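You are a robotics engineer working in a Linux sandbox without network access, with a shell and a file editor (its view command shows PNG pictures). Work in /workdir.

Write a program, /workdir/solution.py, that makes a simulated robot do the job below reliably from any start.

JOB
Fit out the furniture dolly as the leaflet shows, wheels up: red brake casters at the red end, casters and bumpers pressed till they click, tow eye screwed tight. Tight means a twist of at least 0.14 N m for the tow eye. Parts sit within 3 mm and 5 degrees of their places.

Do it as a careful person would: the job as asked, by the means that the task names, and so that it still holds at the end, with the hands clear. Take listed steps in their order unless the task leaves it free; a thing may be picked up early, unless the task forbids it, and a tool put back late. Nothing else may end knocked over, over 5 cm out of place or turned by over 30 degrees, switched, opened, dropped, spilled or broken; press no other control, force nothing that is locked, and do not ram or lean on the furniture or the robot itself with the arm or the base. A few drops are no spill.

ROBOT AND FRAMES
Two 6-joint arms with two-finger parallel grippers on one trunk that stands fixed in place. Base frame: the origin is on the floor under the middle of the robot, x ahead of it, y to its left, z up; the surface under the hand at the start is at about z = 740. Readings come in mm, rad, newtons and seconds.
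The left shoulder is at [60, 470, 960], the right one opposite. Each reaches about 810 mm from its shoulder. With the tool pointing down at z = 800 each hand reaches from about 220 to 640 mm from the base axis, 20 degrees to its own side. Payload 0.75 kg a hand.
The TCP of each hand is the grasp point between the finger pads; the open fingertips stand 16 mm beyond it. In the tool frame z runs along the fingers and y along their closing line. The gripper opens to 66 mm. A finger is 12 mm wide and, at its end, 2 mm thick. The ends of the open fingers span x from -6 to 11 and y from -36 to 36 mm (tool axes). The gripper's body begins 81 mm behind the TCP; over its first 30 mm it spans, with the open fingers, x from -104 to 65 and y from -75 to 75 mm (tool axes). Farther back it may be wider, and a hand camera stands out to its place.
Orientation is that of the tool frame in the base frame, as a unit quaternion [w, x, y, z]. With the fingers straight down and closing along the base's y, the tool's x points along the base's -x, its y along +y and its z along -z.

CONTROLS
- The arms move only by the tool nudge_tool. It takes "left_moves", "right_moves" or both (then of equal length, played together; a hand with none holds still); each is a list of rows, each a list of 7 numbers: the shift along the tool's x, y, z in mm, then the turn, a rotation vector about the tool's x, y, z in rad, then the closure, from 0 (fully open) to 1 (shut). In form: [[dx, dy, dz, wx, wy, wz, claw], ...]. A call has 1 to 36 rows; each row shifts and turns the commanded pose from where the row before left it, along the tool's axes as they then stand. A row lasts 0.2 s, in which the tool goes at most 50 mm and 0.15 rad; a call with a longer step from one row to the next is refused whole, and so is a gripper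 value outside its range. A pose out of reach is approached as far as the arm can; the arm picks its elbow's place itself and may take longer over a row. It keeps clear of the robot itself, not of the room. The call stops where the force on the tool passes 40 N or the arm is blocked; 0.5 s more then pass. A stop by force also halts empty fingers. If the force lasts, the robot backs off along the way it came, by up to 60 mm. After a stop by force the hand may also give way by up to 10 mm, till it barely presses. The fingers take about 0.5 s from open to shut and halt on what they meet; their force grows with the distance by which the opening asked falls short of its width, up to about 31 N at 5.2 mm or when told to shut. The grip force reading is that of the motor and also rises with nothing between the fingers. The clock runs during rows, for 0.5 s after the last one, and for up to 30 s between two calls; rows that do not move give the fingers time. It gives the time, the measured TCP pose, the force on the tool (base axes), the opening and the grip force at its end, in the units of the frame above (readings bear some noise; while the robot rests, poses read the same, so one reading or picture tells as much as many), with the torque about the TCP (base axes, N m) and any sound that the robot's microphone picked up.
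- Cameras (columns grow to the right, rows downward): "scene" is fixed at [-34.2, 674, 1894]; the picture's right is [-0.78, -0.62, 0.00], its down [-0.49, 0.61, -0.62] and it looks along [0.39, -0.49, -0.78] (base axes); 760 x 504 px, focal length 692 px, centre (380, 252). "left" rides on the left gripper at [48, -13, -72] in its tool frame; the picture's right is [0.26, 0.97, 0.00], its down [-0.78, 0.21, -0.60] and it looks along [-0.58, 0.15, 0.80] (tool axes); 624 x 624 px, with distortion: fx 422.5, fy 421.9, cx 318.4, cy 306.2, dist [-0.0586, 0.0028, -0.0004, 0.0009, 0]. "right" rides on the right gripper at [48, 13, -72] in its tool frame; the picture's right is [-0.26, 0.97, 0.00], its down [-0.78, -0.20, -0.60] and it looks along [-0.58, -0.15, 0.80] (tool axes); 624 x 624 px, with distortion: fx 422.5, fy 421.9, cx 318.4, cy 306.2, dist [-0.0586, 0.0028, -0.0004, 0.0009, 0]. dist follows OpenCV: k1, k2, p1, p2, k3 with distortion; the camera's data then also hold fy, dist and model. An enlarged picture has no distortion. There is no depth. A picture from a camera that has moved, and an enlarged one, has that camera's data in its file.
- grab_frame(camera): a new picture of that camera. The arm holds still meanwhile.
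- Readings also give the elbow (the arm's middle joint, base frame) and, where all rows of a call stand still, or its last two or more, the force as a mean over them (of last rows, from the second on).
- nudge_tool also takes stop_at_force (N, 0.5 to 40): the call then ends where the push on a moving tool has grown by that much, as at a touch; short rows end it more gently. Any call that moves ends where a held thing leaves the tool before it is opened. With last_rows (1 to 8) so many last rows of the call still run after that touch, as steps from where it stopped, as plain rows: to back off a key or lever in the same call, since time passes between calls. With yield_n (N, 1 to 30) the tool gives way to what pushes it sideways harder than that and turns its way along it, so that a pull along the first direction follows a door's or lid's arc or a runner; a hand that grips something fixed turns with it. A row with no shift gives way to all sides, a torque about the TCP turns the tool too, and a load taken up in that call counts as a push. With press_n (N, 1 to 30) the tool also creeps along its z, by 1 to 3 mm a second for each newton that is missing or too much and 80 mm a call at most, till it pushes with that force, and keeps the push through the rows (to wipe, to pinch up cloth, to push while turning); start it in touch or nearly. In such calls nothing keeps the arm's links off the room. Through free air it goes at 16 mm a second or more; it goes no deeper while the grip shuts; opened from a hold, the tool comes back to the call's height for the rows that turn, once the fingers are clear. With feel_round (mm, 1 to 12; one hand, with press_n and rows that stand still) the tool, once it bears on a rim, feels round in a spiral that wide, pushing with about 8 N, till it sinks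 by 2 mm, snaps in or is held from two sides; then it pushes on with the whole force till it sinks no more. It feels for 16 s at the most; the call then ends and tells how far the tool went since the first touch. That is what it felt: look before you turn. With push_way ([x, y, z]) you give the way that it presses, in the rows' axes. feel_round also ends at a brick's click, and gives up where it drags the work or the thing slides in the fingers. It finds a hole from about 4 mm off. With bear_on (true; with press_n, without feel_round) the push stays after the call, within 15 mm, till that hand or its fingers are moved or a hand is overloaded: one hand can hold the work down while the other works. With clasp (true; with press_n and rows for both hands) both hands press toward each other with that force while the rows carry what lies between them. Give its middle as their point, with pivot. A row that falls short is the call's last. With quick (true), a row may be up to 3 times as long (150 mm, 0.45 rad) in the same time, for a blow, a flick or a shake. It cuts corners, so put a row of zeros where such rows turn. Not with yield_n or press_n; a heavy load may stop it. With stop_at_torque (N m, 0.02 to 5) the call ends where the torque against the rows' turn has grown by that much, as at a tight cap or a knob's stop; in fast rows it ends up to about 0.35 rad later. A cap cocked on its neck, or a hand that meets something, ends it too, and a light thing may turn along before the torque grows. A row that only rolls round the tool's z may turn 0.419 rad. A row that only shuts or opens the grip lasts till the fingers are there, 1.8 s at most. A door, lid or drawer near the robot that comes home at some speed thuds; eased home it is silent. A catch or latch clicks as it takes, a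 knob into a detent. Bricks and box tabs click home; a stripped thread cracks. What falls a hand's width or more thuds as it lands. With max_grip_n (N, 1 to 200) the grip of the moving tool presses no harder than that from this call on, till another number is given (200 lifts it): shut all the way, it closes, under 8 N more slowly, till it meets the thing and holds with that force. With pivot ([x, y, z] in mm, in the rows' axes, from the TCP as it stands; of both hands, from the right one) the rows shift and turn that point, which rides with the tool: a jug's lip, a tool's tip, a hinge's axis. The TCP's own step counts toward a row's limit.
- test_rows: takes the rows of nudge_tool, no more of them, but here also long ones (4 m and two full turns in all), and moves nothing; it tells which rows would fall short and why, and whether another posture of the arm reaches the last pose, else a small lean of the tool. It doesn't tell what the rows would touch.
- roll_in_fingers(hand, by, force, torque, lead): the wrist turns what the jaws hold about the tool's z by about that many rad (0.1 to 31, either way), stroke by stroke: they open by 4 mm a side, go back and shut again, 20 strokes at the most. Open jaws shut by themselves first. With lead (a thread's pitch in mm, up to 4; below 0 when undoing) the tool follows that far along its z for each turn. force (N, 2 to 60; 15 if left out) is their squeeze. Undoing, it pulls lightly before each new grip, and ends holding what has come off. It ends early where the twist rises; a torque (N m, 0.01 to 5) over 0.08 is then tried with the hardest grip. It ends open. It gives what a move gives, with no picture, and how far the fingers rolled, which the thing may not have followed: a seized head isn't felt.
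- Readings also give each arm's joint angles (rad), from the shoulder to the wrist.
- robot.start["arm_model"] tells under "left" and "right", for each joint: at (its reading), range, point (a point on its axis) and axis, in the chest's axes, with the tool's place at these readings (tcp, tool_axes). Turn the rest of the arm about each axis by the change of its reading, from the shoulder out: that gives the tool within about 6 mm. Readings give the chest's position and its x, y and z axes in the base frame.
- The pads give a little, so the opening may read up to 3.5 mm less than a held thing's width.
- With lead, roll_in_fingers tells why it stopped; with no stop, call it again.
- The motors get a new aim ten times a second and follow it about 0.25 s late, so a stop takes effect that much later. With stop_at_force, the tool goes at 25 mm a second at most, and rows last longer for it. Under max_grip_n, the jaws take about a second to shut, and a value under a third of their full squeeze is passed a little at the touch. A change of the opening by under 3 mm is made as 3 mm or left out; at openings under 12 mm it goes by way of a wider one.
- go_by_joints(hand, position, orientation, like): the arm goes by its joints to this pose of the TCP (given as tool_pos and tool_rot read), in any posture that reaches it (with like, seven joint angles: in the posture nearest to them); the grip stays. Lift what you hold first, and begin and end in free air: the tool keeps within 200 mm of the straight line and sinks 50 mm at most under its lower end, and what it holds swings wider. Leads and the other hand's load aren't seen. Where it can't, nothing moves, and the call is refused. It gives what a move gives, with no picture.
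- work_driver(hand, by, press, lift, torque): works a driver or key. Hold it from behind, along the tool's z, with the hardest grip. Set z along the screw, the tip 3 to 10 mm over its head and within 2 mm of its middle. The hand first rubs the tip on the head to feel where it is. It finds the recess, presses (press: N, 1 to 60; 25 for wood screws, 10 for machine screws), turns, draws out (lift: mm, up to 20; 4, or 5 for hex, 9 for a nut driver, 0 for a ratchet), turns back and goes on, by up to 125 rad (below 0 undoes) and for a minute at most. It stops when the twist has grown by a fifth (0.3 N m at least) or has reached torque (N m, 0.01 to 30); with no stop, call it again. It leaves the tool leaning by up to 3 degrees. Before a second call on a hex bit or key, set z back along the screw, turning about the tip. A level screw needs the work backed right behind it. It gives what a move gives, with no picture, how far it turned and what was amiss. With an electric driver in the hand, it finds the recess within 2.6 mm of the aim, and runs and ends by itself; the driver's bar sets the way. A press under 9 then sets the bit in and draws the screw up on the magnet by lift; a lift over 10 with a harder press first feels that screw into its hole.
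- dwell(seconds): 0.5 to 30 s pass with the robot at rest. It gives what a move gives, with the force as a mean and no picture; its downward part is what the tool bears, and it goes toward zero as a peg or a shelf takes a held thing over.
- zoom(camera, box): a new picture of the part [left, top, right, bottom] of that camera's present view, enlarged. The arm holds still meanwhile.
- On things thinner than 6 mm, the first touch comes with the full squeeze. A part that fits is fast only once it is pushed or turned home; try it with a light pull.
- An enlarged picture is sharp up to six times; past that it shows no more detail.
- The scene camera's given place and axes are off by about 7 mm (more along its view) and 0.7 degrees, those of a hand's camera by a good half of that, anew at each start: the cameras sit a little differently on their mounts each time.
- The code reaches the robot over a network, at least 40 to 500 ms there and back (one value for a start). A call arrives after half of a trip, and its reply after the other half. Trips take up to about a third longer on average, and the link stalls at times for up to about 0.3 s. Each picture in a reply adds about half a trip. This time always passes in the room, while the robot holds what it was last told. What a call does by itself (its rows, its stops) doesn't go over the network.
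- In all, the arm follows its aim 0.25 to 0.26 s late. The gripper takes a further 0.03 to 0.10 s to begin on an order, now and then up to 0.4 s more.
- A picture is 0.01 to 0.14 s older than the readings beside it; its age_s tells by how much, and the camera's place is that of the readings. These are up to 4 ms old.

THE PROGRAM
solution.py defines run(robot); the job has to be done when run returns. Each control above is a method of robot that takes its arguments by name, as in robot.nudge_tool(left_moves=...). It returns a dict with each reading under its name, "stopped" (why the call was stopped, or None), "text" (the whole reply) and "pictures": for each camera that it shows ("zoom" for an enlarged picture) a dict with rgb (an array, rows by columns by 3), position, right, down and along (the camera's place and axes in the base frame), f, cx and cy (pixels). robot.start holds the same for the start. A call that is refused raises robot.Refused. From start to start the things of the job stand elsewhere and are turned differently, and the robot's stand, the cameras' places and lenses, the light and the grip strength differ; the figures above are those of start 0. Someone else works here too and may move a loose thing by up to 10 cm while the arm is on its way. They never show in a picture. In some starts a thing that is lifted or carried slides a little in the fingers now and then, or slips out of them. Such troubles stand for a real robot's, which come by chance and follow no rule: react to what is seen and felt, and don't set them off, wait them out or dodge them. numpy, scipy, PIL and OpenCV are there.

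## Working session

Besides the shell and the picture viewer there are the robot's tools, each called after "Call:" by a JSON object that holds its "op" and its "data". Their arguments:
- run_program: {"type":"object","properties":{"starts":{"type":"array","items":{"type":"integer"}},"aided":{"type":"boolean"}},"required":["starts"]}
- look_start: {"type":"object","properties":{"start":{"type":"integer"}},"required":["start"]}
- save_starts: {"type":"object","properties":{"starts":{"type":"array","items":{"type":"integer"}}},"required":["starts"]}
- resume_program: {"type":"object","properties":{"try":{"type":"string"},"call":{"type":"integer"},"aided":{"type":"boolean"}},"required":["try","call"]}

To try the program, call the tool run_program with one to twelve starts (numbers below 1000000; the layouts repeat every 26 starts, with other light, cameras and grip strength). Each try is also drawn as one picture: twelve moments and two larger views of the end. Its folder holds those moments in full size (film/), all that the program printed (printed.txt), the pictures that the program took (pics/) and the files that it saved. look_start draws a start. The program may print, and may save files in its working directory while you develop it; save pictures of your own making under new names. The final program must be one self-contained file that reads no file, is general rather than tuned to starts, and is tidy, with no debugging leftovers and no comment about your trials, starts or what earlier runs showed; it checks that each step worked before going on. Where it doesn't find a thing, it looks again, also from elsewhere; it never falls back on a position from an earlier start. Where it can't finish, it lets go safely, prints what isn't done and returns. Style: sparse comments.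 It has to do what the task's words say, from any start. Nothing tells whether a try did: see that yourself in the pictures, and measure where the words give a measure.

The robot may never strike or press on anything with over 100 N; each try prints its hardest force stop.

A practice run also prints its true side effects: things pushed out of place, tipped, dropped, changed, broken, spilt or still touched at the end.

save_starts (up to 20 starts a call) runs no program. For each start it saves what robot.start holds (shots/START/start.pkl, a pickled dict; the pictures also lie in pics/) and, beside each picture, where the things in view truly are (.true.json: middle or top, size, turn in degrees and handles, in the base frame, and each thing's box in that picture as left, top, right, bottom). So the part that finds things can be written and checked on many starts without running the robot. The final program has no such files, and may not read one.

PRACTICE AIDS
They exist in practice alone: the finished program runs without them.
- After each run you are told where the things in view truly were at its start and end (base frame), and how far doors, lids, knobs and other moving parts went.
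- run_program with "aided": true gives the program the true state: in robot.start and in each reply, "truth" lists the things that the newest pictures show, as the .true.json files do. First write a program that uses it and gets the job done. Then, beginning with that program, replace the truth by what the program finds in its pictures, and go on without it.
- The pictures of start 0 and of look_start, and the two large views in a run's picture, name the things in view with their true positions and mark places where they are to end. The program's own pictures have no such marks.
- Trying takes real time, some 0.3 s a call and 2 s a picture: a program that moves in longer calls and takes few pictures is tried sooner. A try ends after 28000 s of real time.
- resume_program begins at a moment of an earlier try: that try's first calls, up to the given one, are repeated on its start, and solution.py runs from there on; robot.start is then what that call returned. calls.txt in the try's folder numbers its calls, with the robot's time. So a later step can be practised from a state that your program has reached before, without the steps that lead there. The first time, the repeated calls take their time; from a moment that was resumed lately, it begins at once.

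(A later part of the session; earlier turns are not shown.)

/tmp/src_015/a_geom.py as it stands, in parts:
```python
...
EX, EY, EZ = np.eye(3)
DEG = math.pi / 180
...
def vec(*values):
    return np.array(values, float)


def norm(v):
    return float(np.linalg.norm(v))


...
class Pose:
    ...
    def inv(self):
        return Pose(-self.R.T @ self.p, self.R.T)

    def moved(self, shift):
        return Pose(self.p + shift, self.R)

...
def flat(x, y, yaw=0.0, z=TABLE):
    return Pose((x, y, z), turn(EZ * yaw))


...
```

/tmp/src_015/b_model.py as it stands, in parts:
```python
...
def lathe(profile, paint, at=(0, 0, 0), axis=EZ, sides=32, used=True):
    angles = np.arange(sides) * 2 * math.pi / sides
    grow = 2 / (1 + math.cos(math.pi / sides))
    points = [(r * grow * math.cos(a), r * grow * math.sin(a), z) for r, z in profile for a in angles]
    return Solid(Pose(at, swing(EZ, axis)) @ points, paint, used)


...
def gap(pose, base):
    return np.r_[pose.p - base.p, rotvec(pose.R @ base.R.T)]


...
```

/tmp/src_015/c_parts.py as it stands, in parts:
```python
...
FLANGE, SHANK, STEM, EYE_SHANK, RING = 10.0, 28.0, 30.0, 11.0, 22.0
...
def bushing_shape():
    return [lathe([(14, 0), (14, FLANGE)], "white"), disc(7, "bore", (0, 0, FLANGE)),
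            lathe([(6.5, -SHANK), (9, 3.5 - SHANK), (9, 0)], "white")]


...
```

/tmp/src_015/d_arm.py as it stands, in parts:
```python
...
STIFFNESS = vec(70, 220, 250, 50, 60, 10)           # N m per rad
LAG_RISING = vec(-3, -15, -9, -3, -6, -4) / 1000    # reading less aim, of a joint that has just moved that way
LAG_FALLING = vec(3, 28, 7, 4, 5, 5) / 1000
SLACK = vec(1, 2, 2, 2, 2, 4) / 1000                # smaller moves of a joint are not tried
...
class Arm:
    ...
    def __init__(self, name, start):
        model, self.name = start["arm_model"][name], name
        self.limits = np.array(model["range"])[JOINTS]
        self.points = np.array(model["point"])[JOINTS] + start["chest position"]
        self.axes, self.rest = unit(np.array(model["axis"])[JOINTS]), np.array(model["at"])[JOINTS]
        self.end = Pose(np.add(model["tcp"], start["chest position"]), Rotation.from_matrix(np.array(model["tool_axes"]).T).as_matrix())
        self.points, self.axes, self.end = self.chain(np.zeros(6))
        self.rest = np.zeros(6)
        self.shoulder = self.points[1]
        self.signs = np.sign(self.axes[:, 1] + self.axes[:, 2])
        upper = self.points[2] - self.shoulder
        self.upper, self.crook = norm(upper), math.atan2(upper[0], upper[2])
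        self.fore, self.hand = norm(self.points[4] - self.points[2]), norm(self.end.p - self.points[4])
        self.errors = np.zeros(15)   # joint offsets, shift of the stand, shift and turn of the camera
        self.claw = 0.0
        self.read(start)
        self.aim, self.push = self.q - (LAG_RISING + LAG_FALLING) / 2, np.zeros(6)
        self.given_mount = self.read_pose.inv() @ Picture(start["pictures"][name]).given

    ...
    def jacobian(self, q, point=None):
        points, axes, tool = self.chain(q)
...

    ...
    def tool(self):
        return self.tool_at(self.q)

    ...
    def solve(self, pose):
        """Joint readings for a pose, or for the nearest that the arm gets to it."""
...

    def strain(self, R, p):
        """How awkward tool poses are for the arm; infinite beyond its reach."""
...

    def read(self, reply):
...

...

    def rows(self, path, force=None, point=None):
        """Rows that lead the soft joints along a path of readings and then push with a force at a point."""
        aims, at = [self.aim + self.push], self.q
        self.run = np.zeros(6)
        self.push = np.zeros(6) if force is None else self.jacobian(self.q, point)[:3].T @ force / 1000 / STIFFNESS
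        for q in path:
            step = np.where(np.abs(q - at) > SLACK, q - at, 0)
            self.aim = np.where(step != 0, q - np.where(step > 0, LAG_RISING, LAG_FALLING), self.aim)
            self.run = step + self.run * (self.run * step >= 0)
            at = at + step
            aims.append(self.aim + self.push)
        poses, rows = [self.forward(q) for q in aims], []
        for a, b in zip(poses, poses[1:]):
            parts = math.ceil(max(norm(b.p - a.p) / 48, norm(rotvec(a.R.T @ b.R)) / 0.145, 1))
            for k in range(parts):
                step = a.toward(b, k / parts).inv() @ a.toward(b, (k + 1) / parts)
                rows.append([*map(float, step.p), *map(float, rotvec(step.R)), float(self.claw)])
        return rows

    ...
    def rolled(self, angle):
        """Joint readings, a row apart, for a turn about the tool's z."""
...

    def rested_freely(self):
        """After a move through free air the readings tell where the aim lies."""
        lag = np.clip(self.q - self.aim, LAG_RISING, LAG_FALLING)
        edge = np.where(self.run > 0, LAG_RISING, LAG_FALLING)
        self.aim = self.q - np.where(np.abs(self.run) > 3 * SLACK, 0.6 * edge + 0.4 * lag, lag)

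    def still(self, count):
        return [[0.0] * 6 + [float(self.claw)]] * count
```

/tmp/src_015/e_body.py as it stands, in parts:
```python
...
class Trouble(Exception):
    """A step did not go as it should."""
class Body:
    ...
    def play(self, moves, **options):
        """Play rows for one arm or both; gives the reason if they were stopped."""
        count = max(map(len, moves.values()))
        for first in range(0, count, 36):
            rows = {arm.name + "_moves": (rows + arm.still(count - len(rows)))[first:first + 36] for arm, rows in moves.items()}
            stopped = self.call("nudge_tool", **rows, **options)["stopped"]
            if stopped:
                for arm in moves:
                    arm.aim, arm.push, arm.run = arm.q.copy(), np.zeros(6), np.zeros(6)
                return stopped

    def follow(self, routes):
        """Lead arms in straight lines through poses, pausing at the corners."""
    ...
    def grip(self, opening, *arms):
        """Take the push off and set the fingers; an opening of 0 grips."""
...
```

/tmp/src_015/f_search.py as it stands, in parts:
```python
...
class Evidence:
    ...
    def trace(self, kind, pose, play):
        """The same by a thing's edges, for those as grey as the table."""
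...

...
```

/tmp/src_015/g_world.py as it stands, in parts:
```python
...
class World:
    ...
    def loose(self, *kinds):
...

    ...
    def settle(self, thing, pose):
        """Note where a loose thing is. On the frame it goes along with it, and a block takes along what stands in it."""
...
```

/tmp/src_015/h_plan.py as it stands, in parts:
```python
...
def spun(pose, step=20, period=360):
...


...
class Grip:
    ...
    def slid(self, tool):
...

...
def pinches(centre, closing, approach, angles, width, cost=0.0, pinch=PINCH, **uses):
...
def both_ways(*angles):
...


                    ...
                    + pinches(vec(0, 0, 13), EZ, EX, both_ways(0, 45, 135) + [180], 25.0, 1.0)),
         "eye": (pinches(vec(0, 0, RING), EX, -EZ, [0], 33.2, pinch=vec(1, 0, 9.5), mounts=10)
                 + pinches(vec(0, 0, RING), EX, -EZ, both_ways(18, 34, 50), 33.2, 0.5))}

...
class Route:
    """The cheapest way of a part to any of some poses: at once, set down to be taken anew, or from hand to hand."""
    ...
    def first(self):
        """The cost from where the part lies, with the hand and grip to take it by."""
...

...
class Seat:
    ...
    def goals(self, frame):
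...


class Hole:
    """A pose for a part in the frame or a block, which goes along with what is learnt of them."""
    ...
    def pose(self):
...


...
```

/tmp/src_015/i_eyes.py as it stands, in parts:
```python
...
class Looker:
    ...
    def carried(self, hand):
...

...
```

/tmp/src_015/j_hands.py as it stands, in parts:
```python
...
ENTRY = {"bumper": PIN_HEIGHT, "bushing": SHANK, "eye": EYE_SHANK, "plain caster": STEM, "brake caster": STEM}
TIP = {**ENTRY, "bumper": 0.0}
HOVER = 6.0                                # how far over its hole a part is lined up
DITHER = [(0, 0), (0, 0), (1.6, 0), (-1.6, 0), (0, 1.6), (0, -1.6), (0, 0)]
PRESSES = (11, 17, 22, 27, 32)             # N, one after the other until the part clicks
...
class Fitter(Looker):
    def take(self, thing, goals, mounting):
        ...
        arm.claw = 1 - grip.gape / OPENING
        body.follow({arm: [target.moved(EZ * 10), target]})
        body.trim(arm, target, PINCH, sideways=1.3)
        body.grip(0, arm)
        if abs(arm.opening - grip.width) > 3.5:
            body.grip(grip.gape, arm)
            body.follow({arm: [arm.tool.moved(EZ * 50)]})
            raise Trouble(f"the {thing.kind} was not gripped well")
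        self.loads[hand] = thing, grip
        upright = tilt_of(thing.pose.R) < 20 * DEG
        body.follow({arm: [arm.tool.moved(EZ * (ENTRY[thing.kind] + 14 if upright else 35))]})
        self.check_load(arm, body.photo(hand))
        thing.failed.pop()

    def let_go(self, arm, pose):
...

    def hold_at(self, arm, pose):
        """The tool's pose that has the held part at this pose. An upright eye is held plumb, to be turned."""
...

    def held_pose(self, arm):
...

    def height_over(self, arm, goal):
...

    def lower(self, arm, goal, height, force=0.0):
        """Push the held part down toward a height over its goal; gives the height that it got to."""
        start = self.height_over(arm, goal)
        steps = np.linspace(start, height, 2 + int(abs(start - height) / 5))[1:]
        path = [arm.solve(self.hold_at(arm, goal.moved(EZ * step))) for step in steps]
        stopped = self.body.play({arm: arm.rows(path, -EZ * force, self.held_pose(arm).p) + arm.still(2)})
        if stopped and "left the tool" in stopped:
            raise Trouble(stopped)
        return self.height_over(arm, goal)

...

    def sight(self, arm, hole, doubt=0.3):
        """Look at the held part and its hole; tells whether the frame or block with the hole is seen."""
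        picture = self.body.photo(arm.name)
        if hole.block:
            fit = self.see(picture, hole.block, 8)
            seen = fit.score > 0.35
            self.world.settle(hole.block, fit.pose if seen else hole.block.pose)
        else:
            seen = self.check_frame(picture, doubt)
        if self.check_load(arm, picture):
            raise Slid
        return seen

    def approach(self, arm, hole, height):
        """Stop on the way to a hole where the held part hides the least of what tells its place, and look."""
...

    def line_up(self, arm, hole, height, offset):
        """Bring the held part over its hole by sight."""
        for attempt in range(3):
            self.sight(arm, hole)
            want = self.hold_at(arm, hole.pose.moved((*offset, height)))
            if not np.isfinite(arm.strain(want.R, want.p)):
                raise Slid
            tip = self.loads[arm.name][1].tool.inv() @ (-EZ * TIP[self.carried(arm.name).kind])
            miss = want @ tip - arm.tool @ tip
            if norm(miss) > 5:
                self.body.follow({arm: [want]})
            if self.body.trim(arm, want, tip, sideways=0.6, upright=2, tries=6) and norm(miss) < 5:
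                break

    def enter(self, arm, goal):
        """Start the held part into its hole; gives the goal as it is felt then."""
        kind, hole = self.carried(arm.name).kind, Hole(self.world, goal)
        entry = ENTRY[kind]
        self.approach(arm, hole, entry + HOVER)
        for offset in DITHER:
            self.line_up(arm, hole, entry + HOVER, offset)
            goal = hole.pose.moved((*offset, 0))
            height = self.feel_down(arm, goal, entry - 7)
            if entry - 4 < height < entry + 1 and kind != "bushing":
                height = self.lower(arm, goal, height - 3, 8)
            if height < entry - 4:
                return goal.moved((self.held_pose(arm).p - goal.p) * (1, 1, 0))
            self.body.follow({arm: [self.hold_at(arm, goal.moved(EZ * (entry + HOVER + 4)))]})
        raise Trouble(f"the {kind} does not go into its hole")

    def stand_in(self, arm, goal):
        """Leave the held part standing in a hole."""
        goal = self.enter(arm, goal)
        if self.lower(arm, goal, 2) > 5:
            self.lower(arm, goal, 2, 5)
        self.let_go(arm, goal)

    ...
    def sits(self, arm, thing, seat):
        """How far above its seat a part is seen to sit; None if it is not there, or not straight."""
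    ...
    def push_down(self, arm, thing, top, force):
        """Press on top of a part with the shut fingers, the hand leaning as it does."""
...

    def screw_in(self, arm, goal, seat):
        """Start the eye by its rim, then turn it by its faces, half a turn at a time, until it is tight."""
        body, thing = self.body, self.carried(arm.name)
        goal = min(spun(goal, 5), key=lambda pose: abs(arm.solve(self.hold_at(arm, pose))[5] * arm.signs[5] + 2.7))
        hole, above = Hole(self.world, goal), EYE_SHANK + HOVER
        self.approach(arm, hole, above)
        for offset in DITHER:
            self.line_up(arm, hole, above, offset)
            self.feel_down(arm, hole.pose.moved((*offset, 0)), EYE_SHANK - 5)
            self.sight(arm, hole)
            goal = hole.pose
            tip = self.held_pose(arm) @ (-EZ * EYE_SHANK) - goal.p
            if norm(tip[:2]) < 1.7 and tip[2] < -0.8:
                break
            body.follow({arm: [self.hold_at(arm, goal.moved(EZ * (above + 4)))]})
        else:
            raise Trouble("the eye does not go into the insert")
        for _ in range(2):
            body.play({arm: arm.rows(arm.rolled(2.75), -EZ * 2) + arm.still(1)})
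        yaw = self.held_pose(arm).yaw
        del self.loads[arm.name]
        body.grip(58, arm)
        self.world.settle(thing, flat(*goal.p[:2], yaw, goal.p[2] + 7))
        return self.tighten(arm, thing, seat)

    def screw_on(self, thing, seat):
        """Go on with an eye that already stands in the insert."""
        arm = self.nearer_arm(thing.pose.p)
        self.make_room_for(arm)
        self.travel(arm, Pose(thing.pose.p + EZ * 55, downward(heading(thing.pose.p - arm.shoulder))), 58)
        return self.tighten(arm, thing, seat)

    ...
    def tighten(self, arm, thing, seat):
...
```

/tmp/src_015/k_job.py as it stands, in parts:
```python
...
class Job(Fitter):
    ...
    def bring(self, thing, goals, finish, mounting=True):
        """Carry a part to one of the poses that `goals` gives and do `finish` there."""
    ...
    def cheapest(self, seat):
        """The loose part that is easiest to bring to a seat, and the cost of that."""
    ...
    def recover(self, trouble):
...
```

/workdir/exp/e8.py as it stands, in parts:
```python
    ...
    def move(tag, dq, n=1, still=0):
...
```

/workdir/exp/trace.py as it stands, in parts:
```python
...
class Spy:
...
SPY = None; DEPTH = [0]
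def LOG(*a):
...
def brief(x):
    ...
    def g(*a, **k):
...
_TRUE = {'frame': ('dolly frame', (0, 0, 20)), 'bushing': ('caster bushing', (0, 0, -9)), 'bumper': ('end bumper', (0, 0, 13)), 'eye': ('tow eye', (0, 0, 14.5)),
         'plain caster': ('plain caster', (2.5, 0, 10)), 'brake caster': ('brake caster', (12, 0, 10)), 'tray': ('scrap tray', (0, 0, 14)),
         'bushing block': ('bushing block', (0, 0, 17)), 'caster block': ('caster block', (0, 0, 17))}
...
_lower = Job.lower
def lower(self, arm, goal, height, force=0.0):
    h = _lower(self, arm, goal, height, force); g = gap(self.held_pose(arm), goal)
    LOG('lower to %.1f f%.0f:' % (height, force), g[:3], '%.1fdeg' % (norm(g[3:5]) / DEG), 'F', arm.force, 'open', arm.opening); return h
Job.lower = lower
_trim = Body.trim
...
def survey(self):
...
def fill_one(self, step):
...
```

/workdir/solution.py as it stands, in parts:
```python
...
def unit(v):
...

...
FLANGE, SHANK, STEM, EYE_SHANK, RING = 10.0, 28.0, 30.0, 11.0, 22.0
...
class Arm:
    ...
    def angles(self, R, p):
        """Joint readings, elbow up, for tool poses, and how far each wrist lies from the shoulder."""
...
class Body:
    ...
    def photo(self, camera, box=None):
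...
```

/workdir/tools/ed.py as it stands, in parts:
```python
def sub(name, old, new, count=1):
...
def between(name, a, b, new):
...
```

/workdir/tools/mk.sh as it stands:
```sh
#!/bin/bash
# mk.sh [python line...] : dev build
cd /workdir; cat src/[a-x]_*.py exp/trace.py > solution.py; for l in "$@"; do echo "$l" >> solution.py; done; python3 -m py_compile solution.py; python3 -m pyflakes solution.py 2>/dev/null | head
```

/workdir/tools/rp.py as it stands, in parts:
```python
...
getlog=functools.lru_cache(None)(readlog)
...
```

```bash
cd /workdir && cat tools/ed.py tools/rp.py | head -70 && cat src/f_*.py | sed -n 1,202p
```

```text
def sub(name, old, new, count=1):
    p='/workdir/src/'+name; s=open(p).read()
    assert s.count(old)>=1, ('missing', name, old[:60])
    assert count!=1 or s.count(old)==1, ('many', name, old[:60])
    open(p,'w').write(s.replace(old,new))
def between(name, a, b, new):
    p='/workdir/src/'+name; s=open(p).read(); i=s.index(a); j=s.index(b,i+1) if b else len(s)
    open(p,'w').write(s[:i]+new+s[j:])
exec(open('/workdir/tools/log.py').read())
import functools
getlog=functools.lru_cache(None)(readlog)
def job_at(run,n):
    f=max(f for f in glob.glob(f'/workdir/runs/{run}/state*.pkl') if int(f[-8:-4])<=n)
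    u=type('U',(pickle.Unpickler,),{'persistent_load':lambda s,k:None if k in('robot','none') else globals()[k.strip('_')]})
    job=u(open(f,'rb')).load()
    for h,arm in job.arms.items(): arm.errors=job.body.state[Body.SLOTS[h]]
    return job
@functools.lru_cache(None)
def picfiles(run):
    L=getlog(run); files=sorted((f for f in glob.glob(f'/workdir/runs/{run}/pics/*.png') if not os.path.basename(f).startswith('000')),key=lambda f:int(os.path.basename(f).split('_')[0]))
    return dict(zip([n for n,(c,k,d) in enumerate(L) if c in('grab_frame','zoom')],files))
def pic_at(job,run,n):
    L=getlog(run); last=next(d for c,k,d in L[n::-1] if 'left_tool_pos' in d)
    for a in job.arms.values(): a.read(last)
    return job.body.develop(L[n][1]['camera'],pdata(picfiles(run)[n]))
def truth_at(run,n,name=''):
    return [t for t in getlog(run)[n][2].get('truth',[]) if name in t['name']]


# ---------------------------------------------------------------- finding things in a picture

def resting(kind, down):
    """The pose in which a thing rests on a level with this direction of its own pointing down."""
    R = swing(unit(down), -EZ) if unit(down)[2] < 0.999 else turn(EX * math.pi)
    corners = np.concatenate([solid.corners for solid in SHAPES[kind]]) @ R.T
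    return Pose(-EZ * corners[:, 2].min(), R)


class Looks:
    """How a kind of thing is sought: the colour and size of its telling patch, and the ways it may rest."""

    def __init__(self, kind, paint, patch, size, period, step, downs):
        self.paint, self.patch, self.size = PAINT_INDEX[paint], vec(*patch), size
        self.stances = [resting(kind, down) for down in downs]
        self.period, self.step = period * DEG, step * DEG
        self.corners = np.concatenate([solid.corners for solid in SHAPES[kind]])

    def yaws(self, stance):
        period = self.period if abs(stance.R[2, 2]) > 0.99 else 2 * math.pi
        return np.arange(0, period - 1e-6, self.step)


CASTERS = ("brake caster", "plain caster")
CASTER_DOWNS = [-EZ, (0, 1, 0.045), (0, -1, 0.045)]
LOOKS = {"frame": Looks("frame", "wood", (0, 0, RAIL_TOP), 260, 360, 6, [-EZ]),
         "bushing block": Looks("bushing block", "block", (0, 0, BLOCK_TOP), 110, 360, 10, [-EZ]),
         "caster block": Looks("caster block", "block", (0, 0, BLOCK_TOP), 110, 180, 10, [-EZ]),
         "tray": Looks("tray", "tray", (0, 0, 28), 100, 180, 15, [-EZ]),
         "brake caster": Looks("brake caster", "red", AXLE, 36, 360, 20, CASTER_DOWNS),
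         "plain caster": Looks("plain caster", "hub", AXLE, 30, 360, 15, CASTER_DOWNS),
         "bumper": Looks("bumper", "black", (0, 0, 13), 40, 180, 15, [-EZ, EZ, EX, EY]),
         "bushing": Looks("bushing", "white", (0, 0, 5), 22, 20, 20, [-EZ, (1, 0, -0.2), EZ]),
         "eye": Looks("eye", "steel", (0, 0, 15), 30, 180, 15, [(0, 1, 0.17)])}
TONE_SPREAD = np.array([{"table": (0.2, 0.03, 0.03), "red": (0.25, 0.17, 0.05), "yellow": (0.15, 0.07, 0.13),
                         "hole": (0.45, 0.1, 0.12), "bore": (0.55, 0.04, 0.04), "void": (0.5, 0.07, 0.05),
                         "steel": (0.6, 0.08, 0.07), "brass": (0.3, 0.1, 0.1), "hub": (0.25, 0.04, 0.035),
                         "grey": (0.17, 0.022, 0.022), "tray": (0.3, 0.025, 0.025)}.get(name, (0.19, 0.04, 0.04)) for name in PAINT])


def tones(rgb):
    light = rgb.mean(-1, keepdims=True) + 10
    return np.concatenate([np.log(light / 150), -np.diff(rgb, axis=-1) / light], -1)


def pixel_grid(low, high, step):
    return np.stack(np.meshgrid(np.arange(low[0], high[0], step), np.arange(low[1], high[1], step)), -1)


def gleam(picture, pose, play):
    """Shift the eye by up to `play` mm to where the picture shows its lights and darks best; gives the match and the pose."""
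    def detail(image):
        return np.clip(cv2.GaussianBlur(image, (0, 0), 0.7) - cv2.GaussianBlur(image, (0, 0), 3), -0.25, 0.25).astype(np.float32)

    centre = pose @ LOOKS["eye"].patch
    scale = picture.f[0] / max(norm(centre - picture.pose.p), 60)
    outline, step = picture.project(pose @ LOOKS["eye"].corners), max(scale, 0.8)
    low, high, reach = outline.min(0) - 3 * step, outline.max(0) + 4 * step, math.ceil(play * scale / step)
    wide = pixel_grid(low - reach * step, high + reach * step, step)
    rays = unit(picture.rays(wide[reach:-reach, reach:-reach])) @ picture.pose.R.T
    depth, _, normal = cast([(SHAPES["eye"], pose)], picture.pose.p, rays.reshape(-1, 3))
    body = np.isfinite(depth).reshape(rays.shape[:2])
    model = body * np.interp(rebound(rays, normal.reshape(rays.shape)), (-0.2, 0.8), (-0.4, 0.4))
    seen = detail(np.log(picture.colours(wide, 0.7 if step < 2 else 1.2)[..., 2] + 30)) * picture.shows(wide)
    near = ndimage.binary_dilation(body, iterations=2).astype(np.float32)
    match = cv2.matchTemplate(seen, detail(model) * near, cv2.TM_CCORR)
    match /= np.sqrt(np.abs(cv2.matchTemplate(seen * seen + 4e-4, near, cv2.TM_CCORR)) * np.sum(detail(model) ** 2 * near) + 1e-6)
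    shift = (np.array(np.unravel_index(match.argmax(), match.shape)[::-1]) - reach) * step
    return match.max(), pose.moved(picture.on_level(picture.project(centre) + shift, centre[2]) - centre)


def find_eye(picture, guesses, play, others, cov=None):
    """The best fit of the eye near any of the guessed poses, by its gleam and its edges."""
    match, pose = max((gleam(picture, guess, play) for guess in guesses), key=lambda find: find[0])
    fit = refine(picture, SHAPES["eye"], pose, spread((1.2, 1.2, 1), 2, 5) if cov is None else cov, others, reaches=(5, 4, 3, 2.5))
    return Fit(fit.pose, fit.information, match + fit.score / 3, fit.count / max(fit.score, 0.1))


class Evidence:
    """A picture set against the things already known; what they leave unexplained speaks for a new one."""
    STEP = 2

    def __init__(self, picture, known, even=True):
        self.picture, self.known = picture, known
        self.pixels = pixel_grid((0, 0), picture.size, self.STEP)
        rays = unit(picture.rays(self.pixels)) @ picture.pose.R.T
        depth, paint, normal = (a.reshape(rays.shape[:2] + a.shape[1:]) for a in cast(known, picture.pose.p, rays.reshape(-1, 3)))
        self.usable = picture.shows(self.pixels, 1) & (rays[..., 2] < -0.1)
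        self.bare = np.isinf(depth) & self.usable
        self.depth = ndimage.maximum_filter(depth, 3)
        rgb, ground = picture.colours(self.pixels), picture.on_level(self.pixels, TABLE)
        plain = self.bare & (np.ptp(rgb, axis=2) < 0.15 * rgb.mean(2)) & (rgb.mean(2) > 70)
        plain &= (np.abs(ground[..., 0] - 480) < 170) & (np.abs(ground[..., 1]) < 400)
        self.light = np.median(rgb[plain], 0) / 140 if plain.sum() > 500 else np.ones(3)
        self.tones = tones(rgb / self.light)
        if even:
            table = self.bare & (np.abs(self.tones[..., 1:]).max(2) < 0.07) & (np.abs(self.tones[..., 0] + 0.15) < 0.45)
            weight, level = (ndimage.gaussian_filter(a.astype(np.float32), 18) for a in (table, table * self.tones[..., 0]))
            self.tones[..., 0] -= level / (weight + 0.05)
        self.unexplained = np.minimum(self.misfit(paint, normal), 5.5)
        for shift in ((2, 0), (-2, 0), (0, 2), (0, -2)):
            near = self.misfit(np.roll(paint, shift, (0, 1)), np.roll(normal, shift, (0, 1)))
            self.unexplained = np.minimum(self.unexplained, near + 1)

    def misfit(self, paint, normal, at=np.s_[:]):
        """Negative log likelihood of the picture's tones for a paint; shade is likelier than glare."""
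        width = TONE_SPREAD[paint]
        miss = (self.tones[at] - tones(np.minimum(shaded(paint, normal), 250 / self.light))) / width
        miss[..., 0] *= np.where((miss[..., 0] > 0) & (paint == PAINT_INDEX["table"]), 1.7, 1)
        return np.sum(miss * miss, -1) / 2 + np.where(paint == PAINT_INDEX["steel"], 2.0, 0.5 * (paint != PAINT_INDEX["table"]))

    def gain(self, paint, normal, at=np.s_[:]):
        return np.clip((self.unexplained[at] - np.minimum(self.misfit(paint, normal, at), 6.2)) / 3, -1, 1) * self.usable[at]

    def explain(self, kind, pose):
        self.usable &= ~outline_mask(self.picture, [(SHAPES[kind], pose)], 1)[::self.STEP, ::self.STEP]

    def seeds(self, looks, inside, count):
        """Pixels where a patch of the telling colour is, within the area asked for."""
        points = self.picture.on_level(self.pixels, TABLE + 25)
        allowed = inside(points) & self.usable
        if not allowed.any():
            return []
        scale = self.picture.f[0] / np.median(np.linalg.norm(points[allowed] - self.picture.pose.p, axis=1))
        size = max(3, int(looks.size * scale / self.STEP))
        patch = ndimage.gaussian_filter(np.maximum(self.gain(looks.paint, EZ), 0), size / 3.5) * allowed
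        familiar, usable = (ndimage.uniform_filter(a.astype(np.float32), size + int(110 * scale / self.STEP))
                            for a in ((self.unexplained < 4) & self.usable, self.usable))
        patch *= np.clip(familiar / (usable + 0.01) * 3 - 0.5, 0, 1) if looks.size < 200 else 1
        peaks = np.flatnonzero((patch == ndimage.maximum_filter(patch, size)) & (patch > 0.12))
        return self.pixels.reshape(-1, 2)[peaks[np.argsort(-patch.flat[peaks])][:count]]

    def match(self, kind, pose, play):
        """Shift a thing by up to `play` mm to where its colours explain the most; gives the merit and the pose."""
        picture, looks = self.picture, LOOKS[kind]
        outline = picture.project(pose @ looks.corners)
        low, high = outline.min(0), outline.max(0)
        step = max(math.sqrt(np.prod(high - low)) / (36 if kind == "frame" else 20), 1)
        pixels = pixel_grid(low - 2 * step, high + 2.5 * step, step)
        depth, paint, normal = cast([(SHAPES[kind], pose)], picture.pose.p, unit(picture.rays(pixels.reshape(-1, 2))) @ picture.pose.R.T)
        body = np.isfinite(depth).reshape(pixels.shape[:2])
        rim = (ndimage.binary_dilation(body, iterations=2) & ~body).ravel()
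        body, pixels = body.ravel(), pixels.reshape(-1, 2)
        anchor = pose @ looks.patch
        scale = picture.f[0] / norm(anchor - picture.pose.p)
        if body.sum() < 20:
            return -1.0, pose

        def cells(chosen, shifts):
            at = np.rint((pixels[chosen] + shifts[:, None]) / self.STEP).astype(int)
            return np.clip(at[..., 1], 0, self.bare.shape[0] - 1), np.clip(at[..., 0], 0, self.bare.shape[1] - 1)

        shift = np.zeros(2)
        for reach in (play * scale, play * scale / 3.5):
            shifts = shift + pixel_grid((-3, -3), (4, 4), 1).reshape(-1, 2) * reach / 3
            at = cells(body, shifts)
            merit = (self.gain(paint[body], normal[body], at) * (self.depth[at] > depth[body] - 8)).sum(1)
            merit -= np.maximum(self.gain(looks.paint, EZ, cells(rim, shifts)), 0).sum(1)
            shift = shifts[merit.argmax()]
        area = (step / scale) ** 2
        return merit.max() * area, pose.moved(picture.on_level(picture.project(anchor) + shift, anchor[2]) - anchor)

    def trace(self, kind, pose, play):
        """The same by a thing's edges, for those as grey as the table."""
        picture, anchor = self.picture, pose @ LOOKS[kind].patch
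        sight = anchor - picture.pose.p
        for score, R in slide(picture, SHAPES[kind], pose, play * picture.f[0] / norm(sight), self.known, points=70):
            return score, pose.moved(picture.on_level(picture.project(picture.pose.p + R @ sight), anchor[2]) - anchor)
        return -1.0, pose

    def best_of(self, kind, guesses, play):
        """The pose among the guesses that both colours and edges bear out best."""
        if kind == "eye":
            fits = [find_eye(self.picture, guesses, play, self.known)]
        else:
            place = self.trace if kind == "plain caster" else self.match
            ranked, fits = sorted((place(kind, guess, play) for guess in guesses), key=lambda match: -match[0]), []
            for k, (merit, pose) in enumerate(ranked):
                alike = sum(np.allclose(pose.R[2], other.R[2], atol=0.1) for _, other in ranked[:k])
                if merit > max(0.75 * ranked[0][0], 0) and alike < 2 + (k < 3):
                    fits.append(refine(self.picture, SHAPES[kind], pose, spread((8, 8, 1.5), 1, 10), self.known))
        for fit in fits:
            fit.merit = self.match(kind, fit.pose, 1.5)[0]
            fit.rank = math.sqrt(max(fit.merit, 0)) * fit.score ** 2
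        return max(fits, key=lambda fit: fit.rank, default=Fit(guesses[0]))

    def search(self, kind, inside, count, holes=(), level=lambda point: TABLE):
        """Fits of a kind of thing: upright in the given holes, and resting wherever its colour shows."""
        picture, looks = self.picture, LOOKS[kind]
        fits = [self.best_of(kind, [Pose(hole, turn(EZ * yaw)) for yaw in looks.yaws(Pose())], 5)
                for hole in holes if picture.shows(picture.project(hole), 12)]
        for seed in self.seeds(looks, inside, count):
            for support in {TABLE, float(level(picture.on_level(seed, TABLE + RAIL_TOP + 12)))}:
                guesses = []
                for stance in looks.stances[kind in CASTERS and support > TABLE:]:
                    spot = picture.on_level(seed, support + (stance @ looks.patch)[2])
                    guesses += [Pose(spot, turn(EZ * yaw) @ stance.R) @ Pose(-looks.patch) for yaw in looks.yaws(stance)]
                fit = self.best_of(kind, guesses, 0.25 * looks.size + 15)
                fits += [fit] * bool(abs(level(fit.pose.p) - support) < 20)
        return [fit for fit in fits if fit.rank > 0 and inside(fit.pose.p)]
```

```bash
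cd /workdir && cat > /tmp/e.py <<'EOF'
exec(open('/workdir/tools/ed.py').read())
sub('c_parts.py','lathe([(14, 0), (14, FLANGE)], "white")','lathe([(14.15, 0), (14.15, FLANGE)], "white")')
sub('d_arm.py','''LAG_RISING = vec(-3, -15, -9, -3, -6, -4) / 1000    # reading less aim, of a joint that has just moved that way
LAG_FALLING = vec(3, 28, 7, 4, 5, 5) / 1000''','''LAG_RISING = vec(-3, -15, -7, -3, -4, -3) / 1000    # reading less aim, of a joint that has just moved that way
LAG_FALLING = vec(3, 27, 5, 3, 4, 4) / 1000''')
sub('d_arm.py','''        self.aim, self.push = self.q - (LAG_RISING + LAG_FALLING) / 2, np.zeros(6)
''','''        self.lose_aim()
''')
sub('d_arm.py','''    def rows(self, path, force=None, point=None):''','''    def lose_aim(self):
        self.aim, self.push, self.run, self.doubt = self.q.copy(), np.zeros(6), np.zeros(6), 20.0

    def rows(self, path, force=None, point=None):''')
sub('d_arm.py','''        self.run = np.zeros(6)
        self.push = np.zeros(6) if''','''        self.run = np.zeros(6)
        self.doubt += 0.12 + (np.abs(path[-1] - at).max() / 0.15) ** 2
        self.push = np.zeros(6) if''')
between('d_arm.py','    def rested_freely','    def still','''    def rested_freely(self):
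        """After a move through free air the readings tell where the aim lies, but for the scatter of each move."""
        lag, trust = self.q - self.aim, self.doubt / (self.doubt + 1)
        edge = np.where(self.run > 0, LAG_RISING, LAG_FALLING)
        self.aim = self.aim + trust * (lag - np.where(np.abs(self.run) > 3 * SLACK, edge, np.clip(lag, LAG_RISING, LAG_FALLING)))
        self.doubt = trust

''')
sub('e_body.py','arm.aim, arm.push, arm.run = arm.q.copy(), np.zeros(6), np.zeros(6)','arm.lose_aim()')
sub('h_plan.py','''         "eye": (pinches(vec(0, 0, RING), EX, -EZ, [0], 33.2, pinch=vec(1, 0, 9.5), mounts=10)
                 + pinches(vec(0, 0, RING), EX, -EZ, both_ways(18, 34, 50), 33.2, 0.5))}''','''         "eye": (pinches(vec(0, 0, 8), EY, -EZ, [0], 6.3, pinch=vec(0, 0, 13.5), mounts=10)
                 + pinches(vec(0, 0, RING), EX, -EZ, both_ways(0, 18, 34, 50), 33.2, 1.0))}''')
sub('j_hands.py','''        self.loads[hand] = thing, grip
''','''        self.loads[hand] = thing, grip.slid(grip.tool @ Pose((target.inv() @ arm.tool).p * (1, 0, 1)))
''')
between('j_hands.py','    def lower(self','    def sight','''    def lower(self, arm, goal, height, force=0.0, rise=0.0):
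        """Lead the held part to a height over its goal, first up by `rise`, and push; gives the height that it got to."""
        start = self.height_over(arm, goal) + rise
        steps = np.linspace(start, height, 2 + int(abs(start - height) / 5))
        path = [arm.solve(self.hold_at(arm, goal.moved(EZ * step))) for step in ([start, *steps] if rise else steps[1:])]
        return self.push_along(arm, goal, path, force)

    def push_along(self, arm, goal, path, force):
        stopped = self.body.play({arm: arm.rows(path, -EZ * force, self.held_pose(arm).p) + arm.still(2)})
        if stopped and "left the tool" in stopped:
            raise Trouble(stopped)
        return self.height_over(arm, goal)

    def stir(self, arm, goal, radius, force):
        """Push lightly while the waist and the wrist lead the part's tip round a small circle."""
        tip = self.held_pose(arm) @ (-EZ * TIP[self.carried(arm.name).kind])
        steer = np.linalg.pinv(arm.jacobian(arm.q, tip)[:2] * (1, 0, 0, 1, 1, 0))
        circle = [radius * vec(math.cos(angle), math.sin(angle)) for angle in np.arange(12) * math.pi / 6]
        return self.push_along(arm, goal, [arm.q + steer @ shift for shift in [*circle, vec(0, 0)]], force)

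    def feel_down(self, arm, goal, height):
        """Lower the held part a little at a time, until it is at a height or rests on something; gives its height."""
        at, stalls = self.height_over(arm, goal), 0
        while at > height + 1 and stalls < 2:
            step = min(5, at - height + 1)
            before, at = at, self.lower(arm, goal, at - step, 2 * stalls)
            stalls = 0 if before - at > 0.4 * step else stalls + 1
        return at

''')
between('j_hands.py','    def line_up','    def stand_in','''    def line_up(self, arm, hole, height, offset):
        """Bring the held part over its hole by sight, and rehearse the way down; gives the goal aimed at."""
        for _ in range(3):
            self.sight(arm, hole)
            goal = hole.pose.moved((*offset, 0))
            want = self.hold_at(arm, goal.moved(EZ * height))
            if not np.isfinite(arm.strain(want.R, want.p)):
                raise Slid
            miss = gap(want, arm.tool)
            for _ in range(2):
                self.lower(arm, goal, height, rise=RISE)
                arm.rested_freely()
            if norm(miss[:2]) < 4 and norm(miss[3:]) < 4 * DEG:
                break
        return goal

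    def enter(self, arm, goal):
        """Start the held part into its hole; gives the goal as it is felt then."""
        kind, hole = self.carried(arm.name).kind, Hole(self.world, goal)
        entry = ENTRY[kind]
        self.approach(arm, hole, entry + HOVER)
        for offset in DITHER:
            goal = self.line_up(arm, hole, entry + HOVER, offset)
            height = self.lower(arm, goal, entry - 8, rise=RISE)
            for radius in (1.5, 2.5):
                if entry - 6 < height < entry + 1:
                    height = self.stir(arm, goal, radius, 2)
            if height < entry - 6:
                return goal.moved((self.held_pose(arm).p - goal.p) * (1, 1, 0))
            self.body.follow({arm: [self.hold_at(arm, goal.moved(EZ * (entry + HOVER + 4)))]})
        raise Trouble(f"the {kind} does not go into its hole")

''')
sub('j_hands.py','''HOVER = 6.0                                # how far over its hole a part is lined up
''','''HOVER, RISE = 5.0, 6.0                     # how far over its hole a part is lined up, and the run-up above that
''')
sub('j_hands.py','''        if self.lower(arm, goal, 2) > 5:
            self.lower(arm, goal, 2, 5)
''','''        self.feel_down(arm, goal, 2)
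''')
between('j_hands.py','    def screw_in','    def screw_on','''    def screw_in(self, arm, goal, seat):
        """Start the eye's thread, try it with a light pull, then turn it half a turn at a time until it is tight."""
        body, thing = self.body, self.carried(arm.name)
        goal = min(spun(goal, 5), key=lambda pose: abs(arm.solve(self.hold_at(arm, pose))[5] * arm.signs[5] + 2.7))
        hole, above = Hole(self.world, goal), EYE_SHANK + HOVER
        self.approach(arm, hole, above)
        for offset in DITHER:
            goal = self.line_up(arm, hole, above, offset)
            self.lower(arm, goal, EYE_SHANK - 6, rise=RISE)
            for _ in range(2):
                height = self.push_along(arm, goal, arm.rolled(2.75), 2)
            goal = flat(*goal.p[:2], self.held_pose(arm).yaw, goal.p[2])
            if self.lower(arm, goal, height + 4, -3) < height + 4:
                break
            body.follow({arm: [self.hold_at(arm, pose.moved(EZ * (above + 4))) for pose in (goal, hole.pose)]})
        else:
            raise Trouble("the eye does not go into the insert")
        del self.loads[arm.name]
        body.grip(52, arm)
        self.world.settle(thing, goal.moved(EZ * 7))
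        body.follow({arm: [arm.tool.moved(EZ * 14)]})
        return self.tighten(arm, thing, seat)

''')
EOF
python3 /tmp/e.py && sed -n 1,258p src/b_model.py | grep -n "def \|class " && cat tools/log.py | head -30 && cat tools/rp.py | tail -30 && ls runs | tail -20
```

```text
16:def rebound(rays, normal):
21:def shaded(paint, normal):
25:class Solid:
28:    def __init__(self, points, paint, used=True):
43:    def outline(self, eye):
47:    def hit(self, eye, rays):
57:    def distance(self, points):
62:def box(xs, ys, zs, paint, used=True):
66:def lathe(profile, paint, at=(0, 0, 0), axis=EZ, sides=32, used=True):
73:def disc(radius, paint, at, axis=EZ, thick=0.06, used=True):
77:def cast(scene, eye, rays):
96:class Edges:
99:    def __init__(self, picture, solids, pose, others=(), spacing=5.0, backdrop="table", margin=0):
145:    def response(self, picture, pixels, sigma, pick=slice(None)):
155:def spread(shift, tilt, spin=None, axes=None):
163:def skew(v):
167:def about(cov, lever):
174:def gap(pose, base):
178:def stepped(pose, delta):
182:class Fit:
183:    def __init__(self, pose, information=None, score=0.0, count=0):
189:def pixel_slopes(picture, edges, pose):
198:def slide(picture, solids, pose, radius, others=(), backdrop="table", best=1, points=260):
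217:def refine(picture, solids, pose, cov, others=(), backdrop="table", prior=None, reaches=(9, 6, 4, 3, 2.5)):
247:def locate(picture, solids, guesses, cov, radius, others=(), backdrop="table", tries=2):
exec(open('/workdir/tools/dev.py').read())
def readlog(run):
    L=[];f=open(f'/workdir/runs/{run}/log.pkl','rb')
    while True:
        try: L.append(pickle.load(f))
        except EOFError: return L
def start_of(run,L):
    s=dict(L[0][2]); s['pictures']={c:pdata(f'/workdir/runs/{run}/pics/000_{c}') for c in ('scene','left','right')}; return s
def pictures_of(run,L):
    """[(file, camera, last readings, reply)] of all pictures taken by grab_frame/zoom"""
    files=sorted(f for f in glob.glob(f'/workdir/runs/{run}/pics/*.png') if not os.path.basename(f).startswith('000')); out=[]; last=L[0][2]; k=0
    for name,kw,d in L[1:]:
        if 'left_tool_pos' in d: last=d
        if name in('grab_frame','zoom'): out.append((files[k],kw['camera'],last,d)); k+=1
    return out
def body_of(run,L):
    class R: start=start_of(run,L)
    return Body(R)
exec(open('/workdir/tools/log.py').read())
import functools
getlog=functools.lru_cache(None)(readlog)
def job_at(run,n):
    f=max(f for f in glob.glob(f'/workdir/runs/{run}/state*.pkl') if int(f[-8:-4])<=n)
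    u=type('U',(pickle.Unpickler,),{'persistent_load':lambda s,k:None if k in('robot','none') else globals()[k.strip('_')]})
    job=u(open(f,'rb')).load()
    for h,arm in job.arms.items(): arm.errors=job.body.state[Body.SLOTS[h]]
    return job
@functools.lru_cache(None)
def picfiles(run):
    L=getlog(run); files=sorted((f for f in glob.glob(f'/workdir/runs/{run}/pics/*.png') if not os.path.basename(f).startswith('000')),key=lambda f:int(os.path.basename(f).split('_')[0]))
    return dict(zip([n for n,(c,k,d) in enumerate(L) if c in('grab_frame','zoom')],files))
def pic_at(job,run,n):
    L=getlog(run); last=next(d for c,k,d in L[n::-1] if 'left_tool_pos' in d)
    for a in job.arms.values(): a.read(last)
    return job.body.develop(L[n][1]['camera'],pdata(picfiles(run)[n]))
def truth_at(run,n,name=''):
    return [t for t in getlog(run)[n][2].get('truth',[]) if name in t['name']]
012_start4
012_start5
012_start6
012_start7
012_start8
012_start9
013_start1
013_start12
014_start1
014_start12
014_start3
014_start9
015_start1
015_start12
015_start2
015_start3
015_start7
015_start9
016_start3
016_start7
```

```bash
cd /workdir && cat > /tmp/e.py <<'EOF'
s=open('/workdir/exp/trace.py').read()
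s=s.replace('''def lower(self, arm, goal, height, force=0.0):
    h = _lower(self, arm, goal, height, force); g = gap(self.held_pose(arm), goal)
    LOG('lower to %.1f f%.0f:' % (height, force), g[:3], '%.1fdeg' % (norm(g[3:5]) / DEG), 'F', arm.force, 'open', arm.opening); return h
Job.lower = lower''','''def tip_text(self, arm, goal):
    tip = -EZ * TIP[self.carried(arm.name).kind]; held = self.held_pose(arm); out = unit((goal.p - arm.shoulder) * (1, 1, 0)); d = held @ tip - goal @ tip
    return 'rad %.1f tan %.1f h %.1f %.1fdeg F %s open %.1f' % (d @ out, d @ np.cross(EZ, out), self.height_over(arm, goal), norm(gap(held, goal)[3:5]) / DEG, arm.force, arm.opening)
def lower(self, arm, goal, height, force=0.0, rise=0.0):
    h = _lower(self, arm, goal, height, force, rise)
    LOG('lower to %.1f f%.0f:' % (height, force), tip_text(self, arm, goal)); return h
Job.lower = lower
_stir = Job.stir
def stir(self, arm, goal, radius, force):
    h = _stir(self, arm, goal, radius, force)
    LOG('stir %.1f f%.0f:' % (radius, force), tip_text(self, arm, goal)); return h
Job.stir = stir''')
open('/workdir/exp/trace.py','w').write(s)
EOF
python3 /tmp/e.py
cat > exp/e9.py <<'EOF'


# ================================================================ experiment: eye and bushing insertion
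RNG = np.random.default_rng(int(abs(_time.time()) * 1000) % 100000)
def truth_of(self, arm, name, near):
    pic = self.body.photo(arm.name)
    T = [t for t in SPY.truth if t['name'] == name]
    t = min(T, key=lambda t: norm(near - t['centre'])) if T else {}
    return pic, t
def show(self, arm, goal, tag):
    thing = self.carried(arm.name); name, c = _TRUE[thing.kind]
    pic, t = truth_of(self, arm, name, self.held_pose(arm) @ c)
    LOG('X', tag, 'true', t.get('centre'), 'tilt', t.get('tilt', 0), 'model', self.held_pose(arm) @ c)
    return t
_screw = Job.screw_in
def screw_in(self, arm, goal, seat):
    body = self.body
    goal = min(spun(goal, 5), key=lambda pose: abs(arm.solve(self.hold_at(arm, pose))[5] * arm.signs[5] + 2.6))
    hole, above = Hole(self.world, goal), EYE_SHANK + HOVER
    self.approach(arm, hole, above)
    for k in range(9):
        offset = vec(0, 0) if k < 2 else RNG.normal(0, 1.5, 2)
        out = unit((goal.p - arm.shoulder)[:2]); LOG('X eye trial offset rad %.1f tan %.1f' % (offset @ out, offset @ (-out[1], out[0])))
        goal = self.line_up(arm, hole, above, offset)
        self.lower(arm, goal, EYE_SHANK - 6, rise=RISE); show(self, arm, goal, 'peck')
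        for _ in range(2): height = self.push_along(arm, goal, arm.rolled(2.7), 2); LOG('turned', tip_text(self, arm, goal))
        show(self, arm, goal, 'turned')
        goal = flat(*goal.p[:2], self.held_pose(arm).yaw, goal.p[2])
        caught = self.lower(arm, goal, height + 4, -3) < height + 4
        show(self, arm, goal, 'caught' if caught else 'free')
        if caught:
            for _ in range(2): height = self.push_along(arm, goal, arm.rolled(-2.82), -1)
            goal = flat(*goal.p[:2], self.held_pose(arm).yaw, goal.p[2])
            if height < 12 and self.lower(arm, goal, height + 4, -3) < height + 4:
                LOG('X still caught'); thing = self.loads.pop(arm.name)[0]; body.grip(52, arm); self.world.settle(thing, goal.moved(EZ * 7))
                body.follow({arm: [arm.tool.moved(EZ * 14)]}); return self.tighten(arm, thing, seat)
        body.follow({arm: [self.hold_at(arm, pose.moved(EZ * (above + 4))) for pose in (goal, hole.pose)]})
    return _screw(self, arm, hole.pose, seat)
Job.screw_in = screw_in
def bushing_trial(self, arm, goal):
    thing, hole, entry, body = self.carried(arm.name), Hole(self.world, goal), SHANK, self.body
    LOG('X bushing', brief(arm), brief(self.loads[arm.name][1]), 'span %.0f' % arm.angles(self.hold_at(arm, goal).R, self.hold_at(arm, goal).p)[1])
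    self.approach(arm, hole, entry + HOVER)
    for k in range(7):
        offset = vec(0, 0) if k in (0, 4, 6) else RNG.normal(0, 1.6, 2)
        out = unit((goal.p - arm.shoulder)[:2]); LOG('X trial offset rad %.1f tan %.1f' % (offset @ out, offset @ (-out[1], out[0])))
        goal = self.line_up(arm, hole, entry + HOVER, offset)
        height = self.lower(arm, goal, entry - 8, rise=RISE); t = show(self, arm, goal, 'peck')
        release = False
        if entry - 6 < height < entry + 1:
            if height < entry - 2.5 and RNG.random() < 0.35: release = True
            else:
                for radius in (1.5, 2.5):
                    if entry - 6 < height: height = self.stir(arm, goal, radius, 2); show(self, arm, goal, 'stir')
        if not release and height < entry - 6 and k >= 3:
            goal = goal.moved((self.held_pose(arm).p - goal.p) * (1, 1, 0))
            if RNG.random() < 0.6: self.feel_down(arm, goal, 2); show(self, arm, goal, 'down')
            release = True
        if release:
            self.let_go(arm, hole.pose)
            pic, t = truth_of(self, arm, 'caster bushing', goal.p)
            LOG('X released', t.get('centre'), 'tilt', t.get('tilt', 0), 'hole', hole.pose.p)
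            return t
        body.follow({arm: [self.hold_at(arm, goal.moved(EZ * (entry + HOVER + 4)))]})
    raise Trouble('no entry')
def work(self):
    self.survey()
    for _ in range(4):
        if self.steps[1][0].thing: break
        try: self.fill_one(self.steps[1])
        except Trouble as trouble: self.recover(trouble)
    seats, thing = list(self.steps[2]), None
    while SPY.t < END and seats:
        try:
            if thing is None or thing not in self.world.loose('bushing'):
                thing = min((self.cheapest(seat) for seat in seats), key=lambda c: c[0])[1]
            options = [(Route(self.world, thing, seat.goals(self.body.frame)).first()[0] + RNG.random() * 3, k) for k, seat in enumerate(seats)
                       if all(norm(o.pose.p - self.body.frame @ seat.point) > 20 for o in self.world.of('bushing') if o is not thing)]
            seat = seats[min(options)[1]]
            t = self.bring(thing, lambda: seat.goals(self.body.frame), lambda arm, goal: bushing_trial(self, arm, goal))
            if not t or t['centre'][2] > 774:
                arm = min(self.arms.values(), key=lambda arm: norm(arm.tool.p - thing.pose.p))
                LOG('X sits', self.sits(arm, thing, seat))
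                if t and t.get('tilt', 0) < 15:
                    self.push_down(arm, thing, vec(0, 0, FLANGE + t['centre'][2] - 772), 3)
                    pic, t = truth_of(self, arm, 'caster bushing', thing.pose.p); LOG('X pushed', t.get('centre'), 'tilt', t.get('tilt', 0))
                if not t or t['centre'][2] > 774: seats.remove(seat); thing.fitted = True; thing = None
        except Trouble as trouble: self.recover(trouble)
END = 1350
Job.work = work
EOF
tools/mk.sh && cat exp/e9.py >> solution.py && python3 -m pyflakes solution.py; python3 - <<'EOF'
import pickle,glob
exec(open('/workdir/tools/rp.py').read())
L=getlog('015_start1')
print([d['truth'][:12] for c,k,d in L[300:330] if c=='grab_frame'][0])
EOF
```

```text
[{'name': 'dolly frame', 'centre': [399.0, 64.0, 760.0], 'size': [320.0, 220.0, 41.0], 'yaw': -20.0, 'tilt': 0, 'foot_top_z': [740.0, 781.0]}, {'name': 'caster bushing', 'centre': [616.0, 180.0, 759.0], 'size': [28.0, 27.0, 38.0], 'yaw': -80.0, 'tilt': 0, 'foot_top_z': [740.0, 778.0]}, {'name': 'caster bushing', 'centre': [701.0, 321.0, 759.0], 'size': [28.0, 27.0, 38.0], 'yaw': 19.0, 'tilt': 0, 'foot_top_z': [740.0, 778.0]}, {'name': 'caster bushing', 'centre': [492.0, -59.0, 804.0], 'size': [28.0, 27.0, 38.0], 'yaw': -145.0, 'tilt': 0, 'foot_top_z': [785.0, 823.0]}, {'name': 'caster bushing', 'centre': [366.0, 223.0, 759.0], 'size': [28.0, 27.0, 38.0], 'yaw': 41.0, 'tilt': 0, 'foot_top_z': [740.0, 778.0]}, {'name': 'plain caster', 'centre': [487.0, -229.0, 784.0], 'size': [37.0, 32.0, 80.0], 'yaw': -17.0, 'tilt': 0, 'foot_top_z': [744.0, 824.0]}, {'name': 'plain caster', 'centre': [466.0, -296.0, 784.0], 'size': [37.0, 32.0, 80.0], 'yaw': -17.0, 'tilt': 0, 'foot_top_z': [744.0, 824.0]}, {'name': 'brake caster', 'centre': [572.0, -256.0, 784.0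], 'size': [56.0, 32.0, 80.0], 'yaw': -17.0, 'tilt': 0, 'foot_top_z': [744.0, 824.0]}, {'name': 'brake caster', 'centre': [551.0, -323.0, 784.0], 'size': [56.0, 32.0, 80.0], 'yaw': -17.0, 'tilt': 0, 'foot_top_z': [744.0, 824.0]}, {'name': 'end bumper', 'centre': [256.0, 115.0, 775.0], 'size': [34.0, 80.0, 26.0], 'yaw': -19.0, 'tilt': 0, 'foot_top_z': [762.0, 788.0]}, {'name': 'end bumper', 'centre': [543.0, 14.0, 775.0], 'size': [34.0, 80.0, 26.0], 'yaw': -19.0, 'tilt': 0, 'foot_top_z': [762.0, 788.0]}, {'name': 'tow eye', 'centre': [372.0, -13.0, 796.0], 'size': [38.0, 20.0, 51.0], 'yaw': 6.0, 'tilt': 0, 'foot_top_z': [770.0, 821.0]}]
python3.13: No module named pyflakes
```

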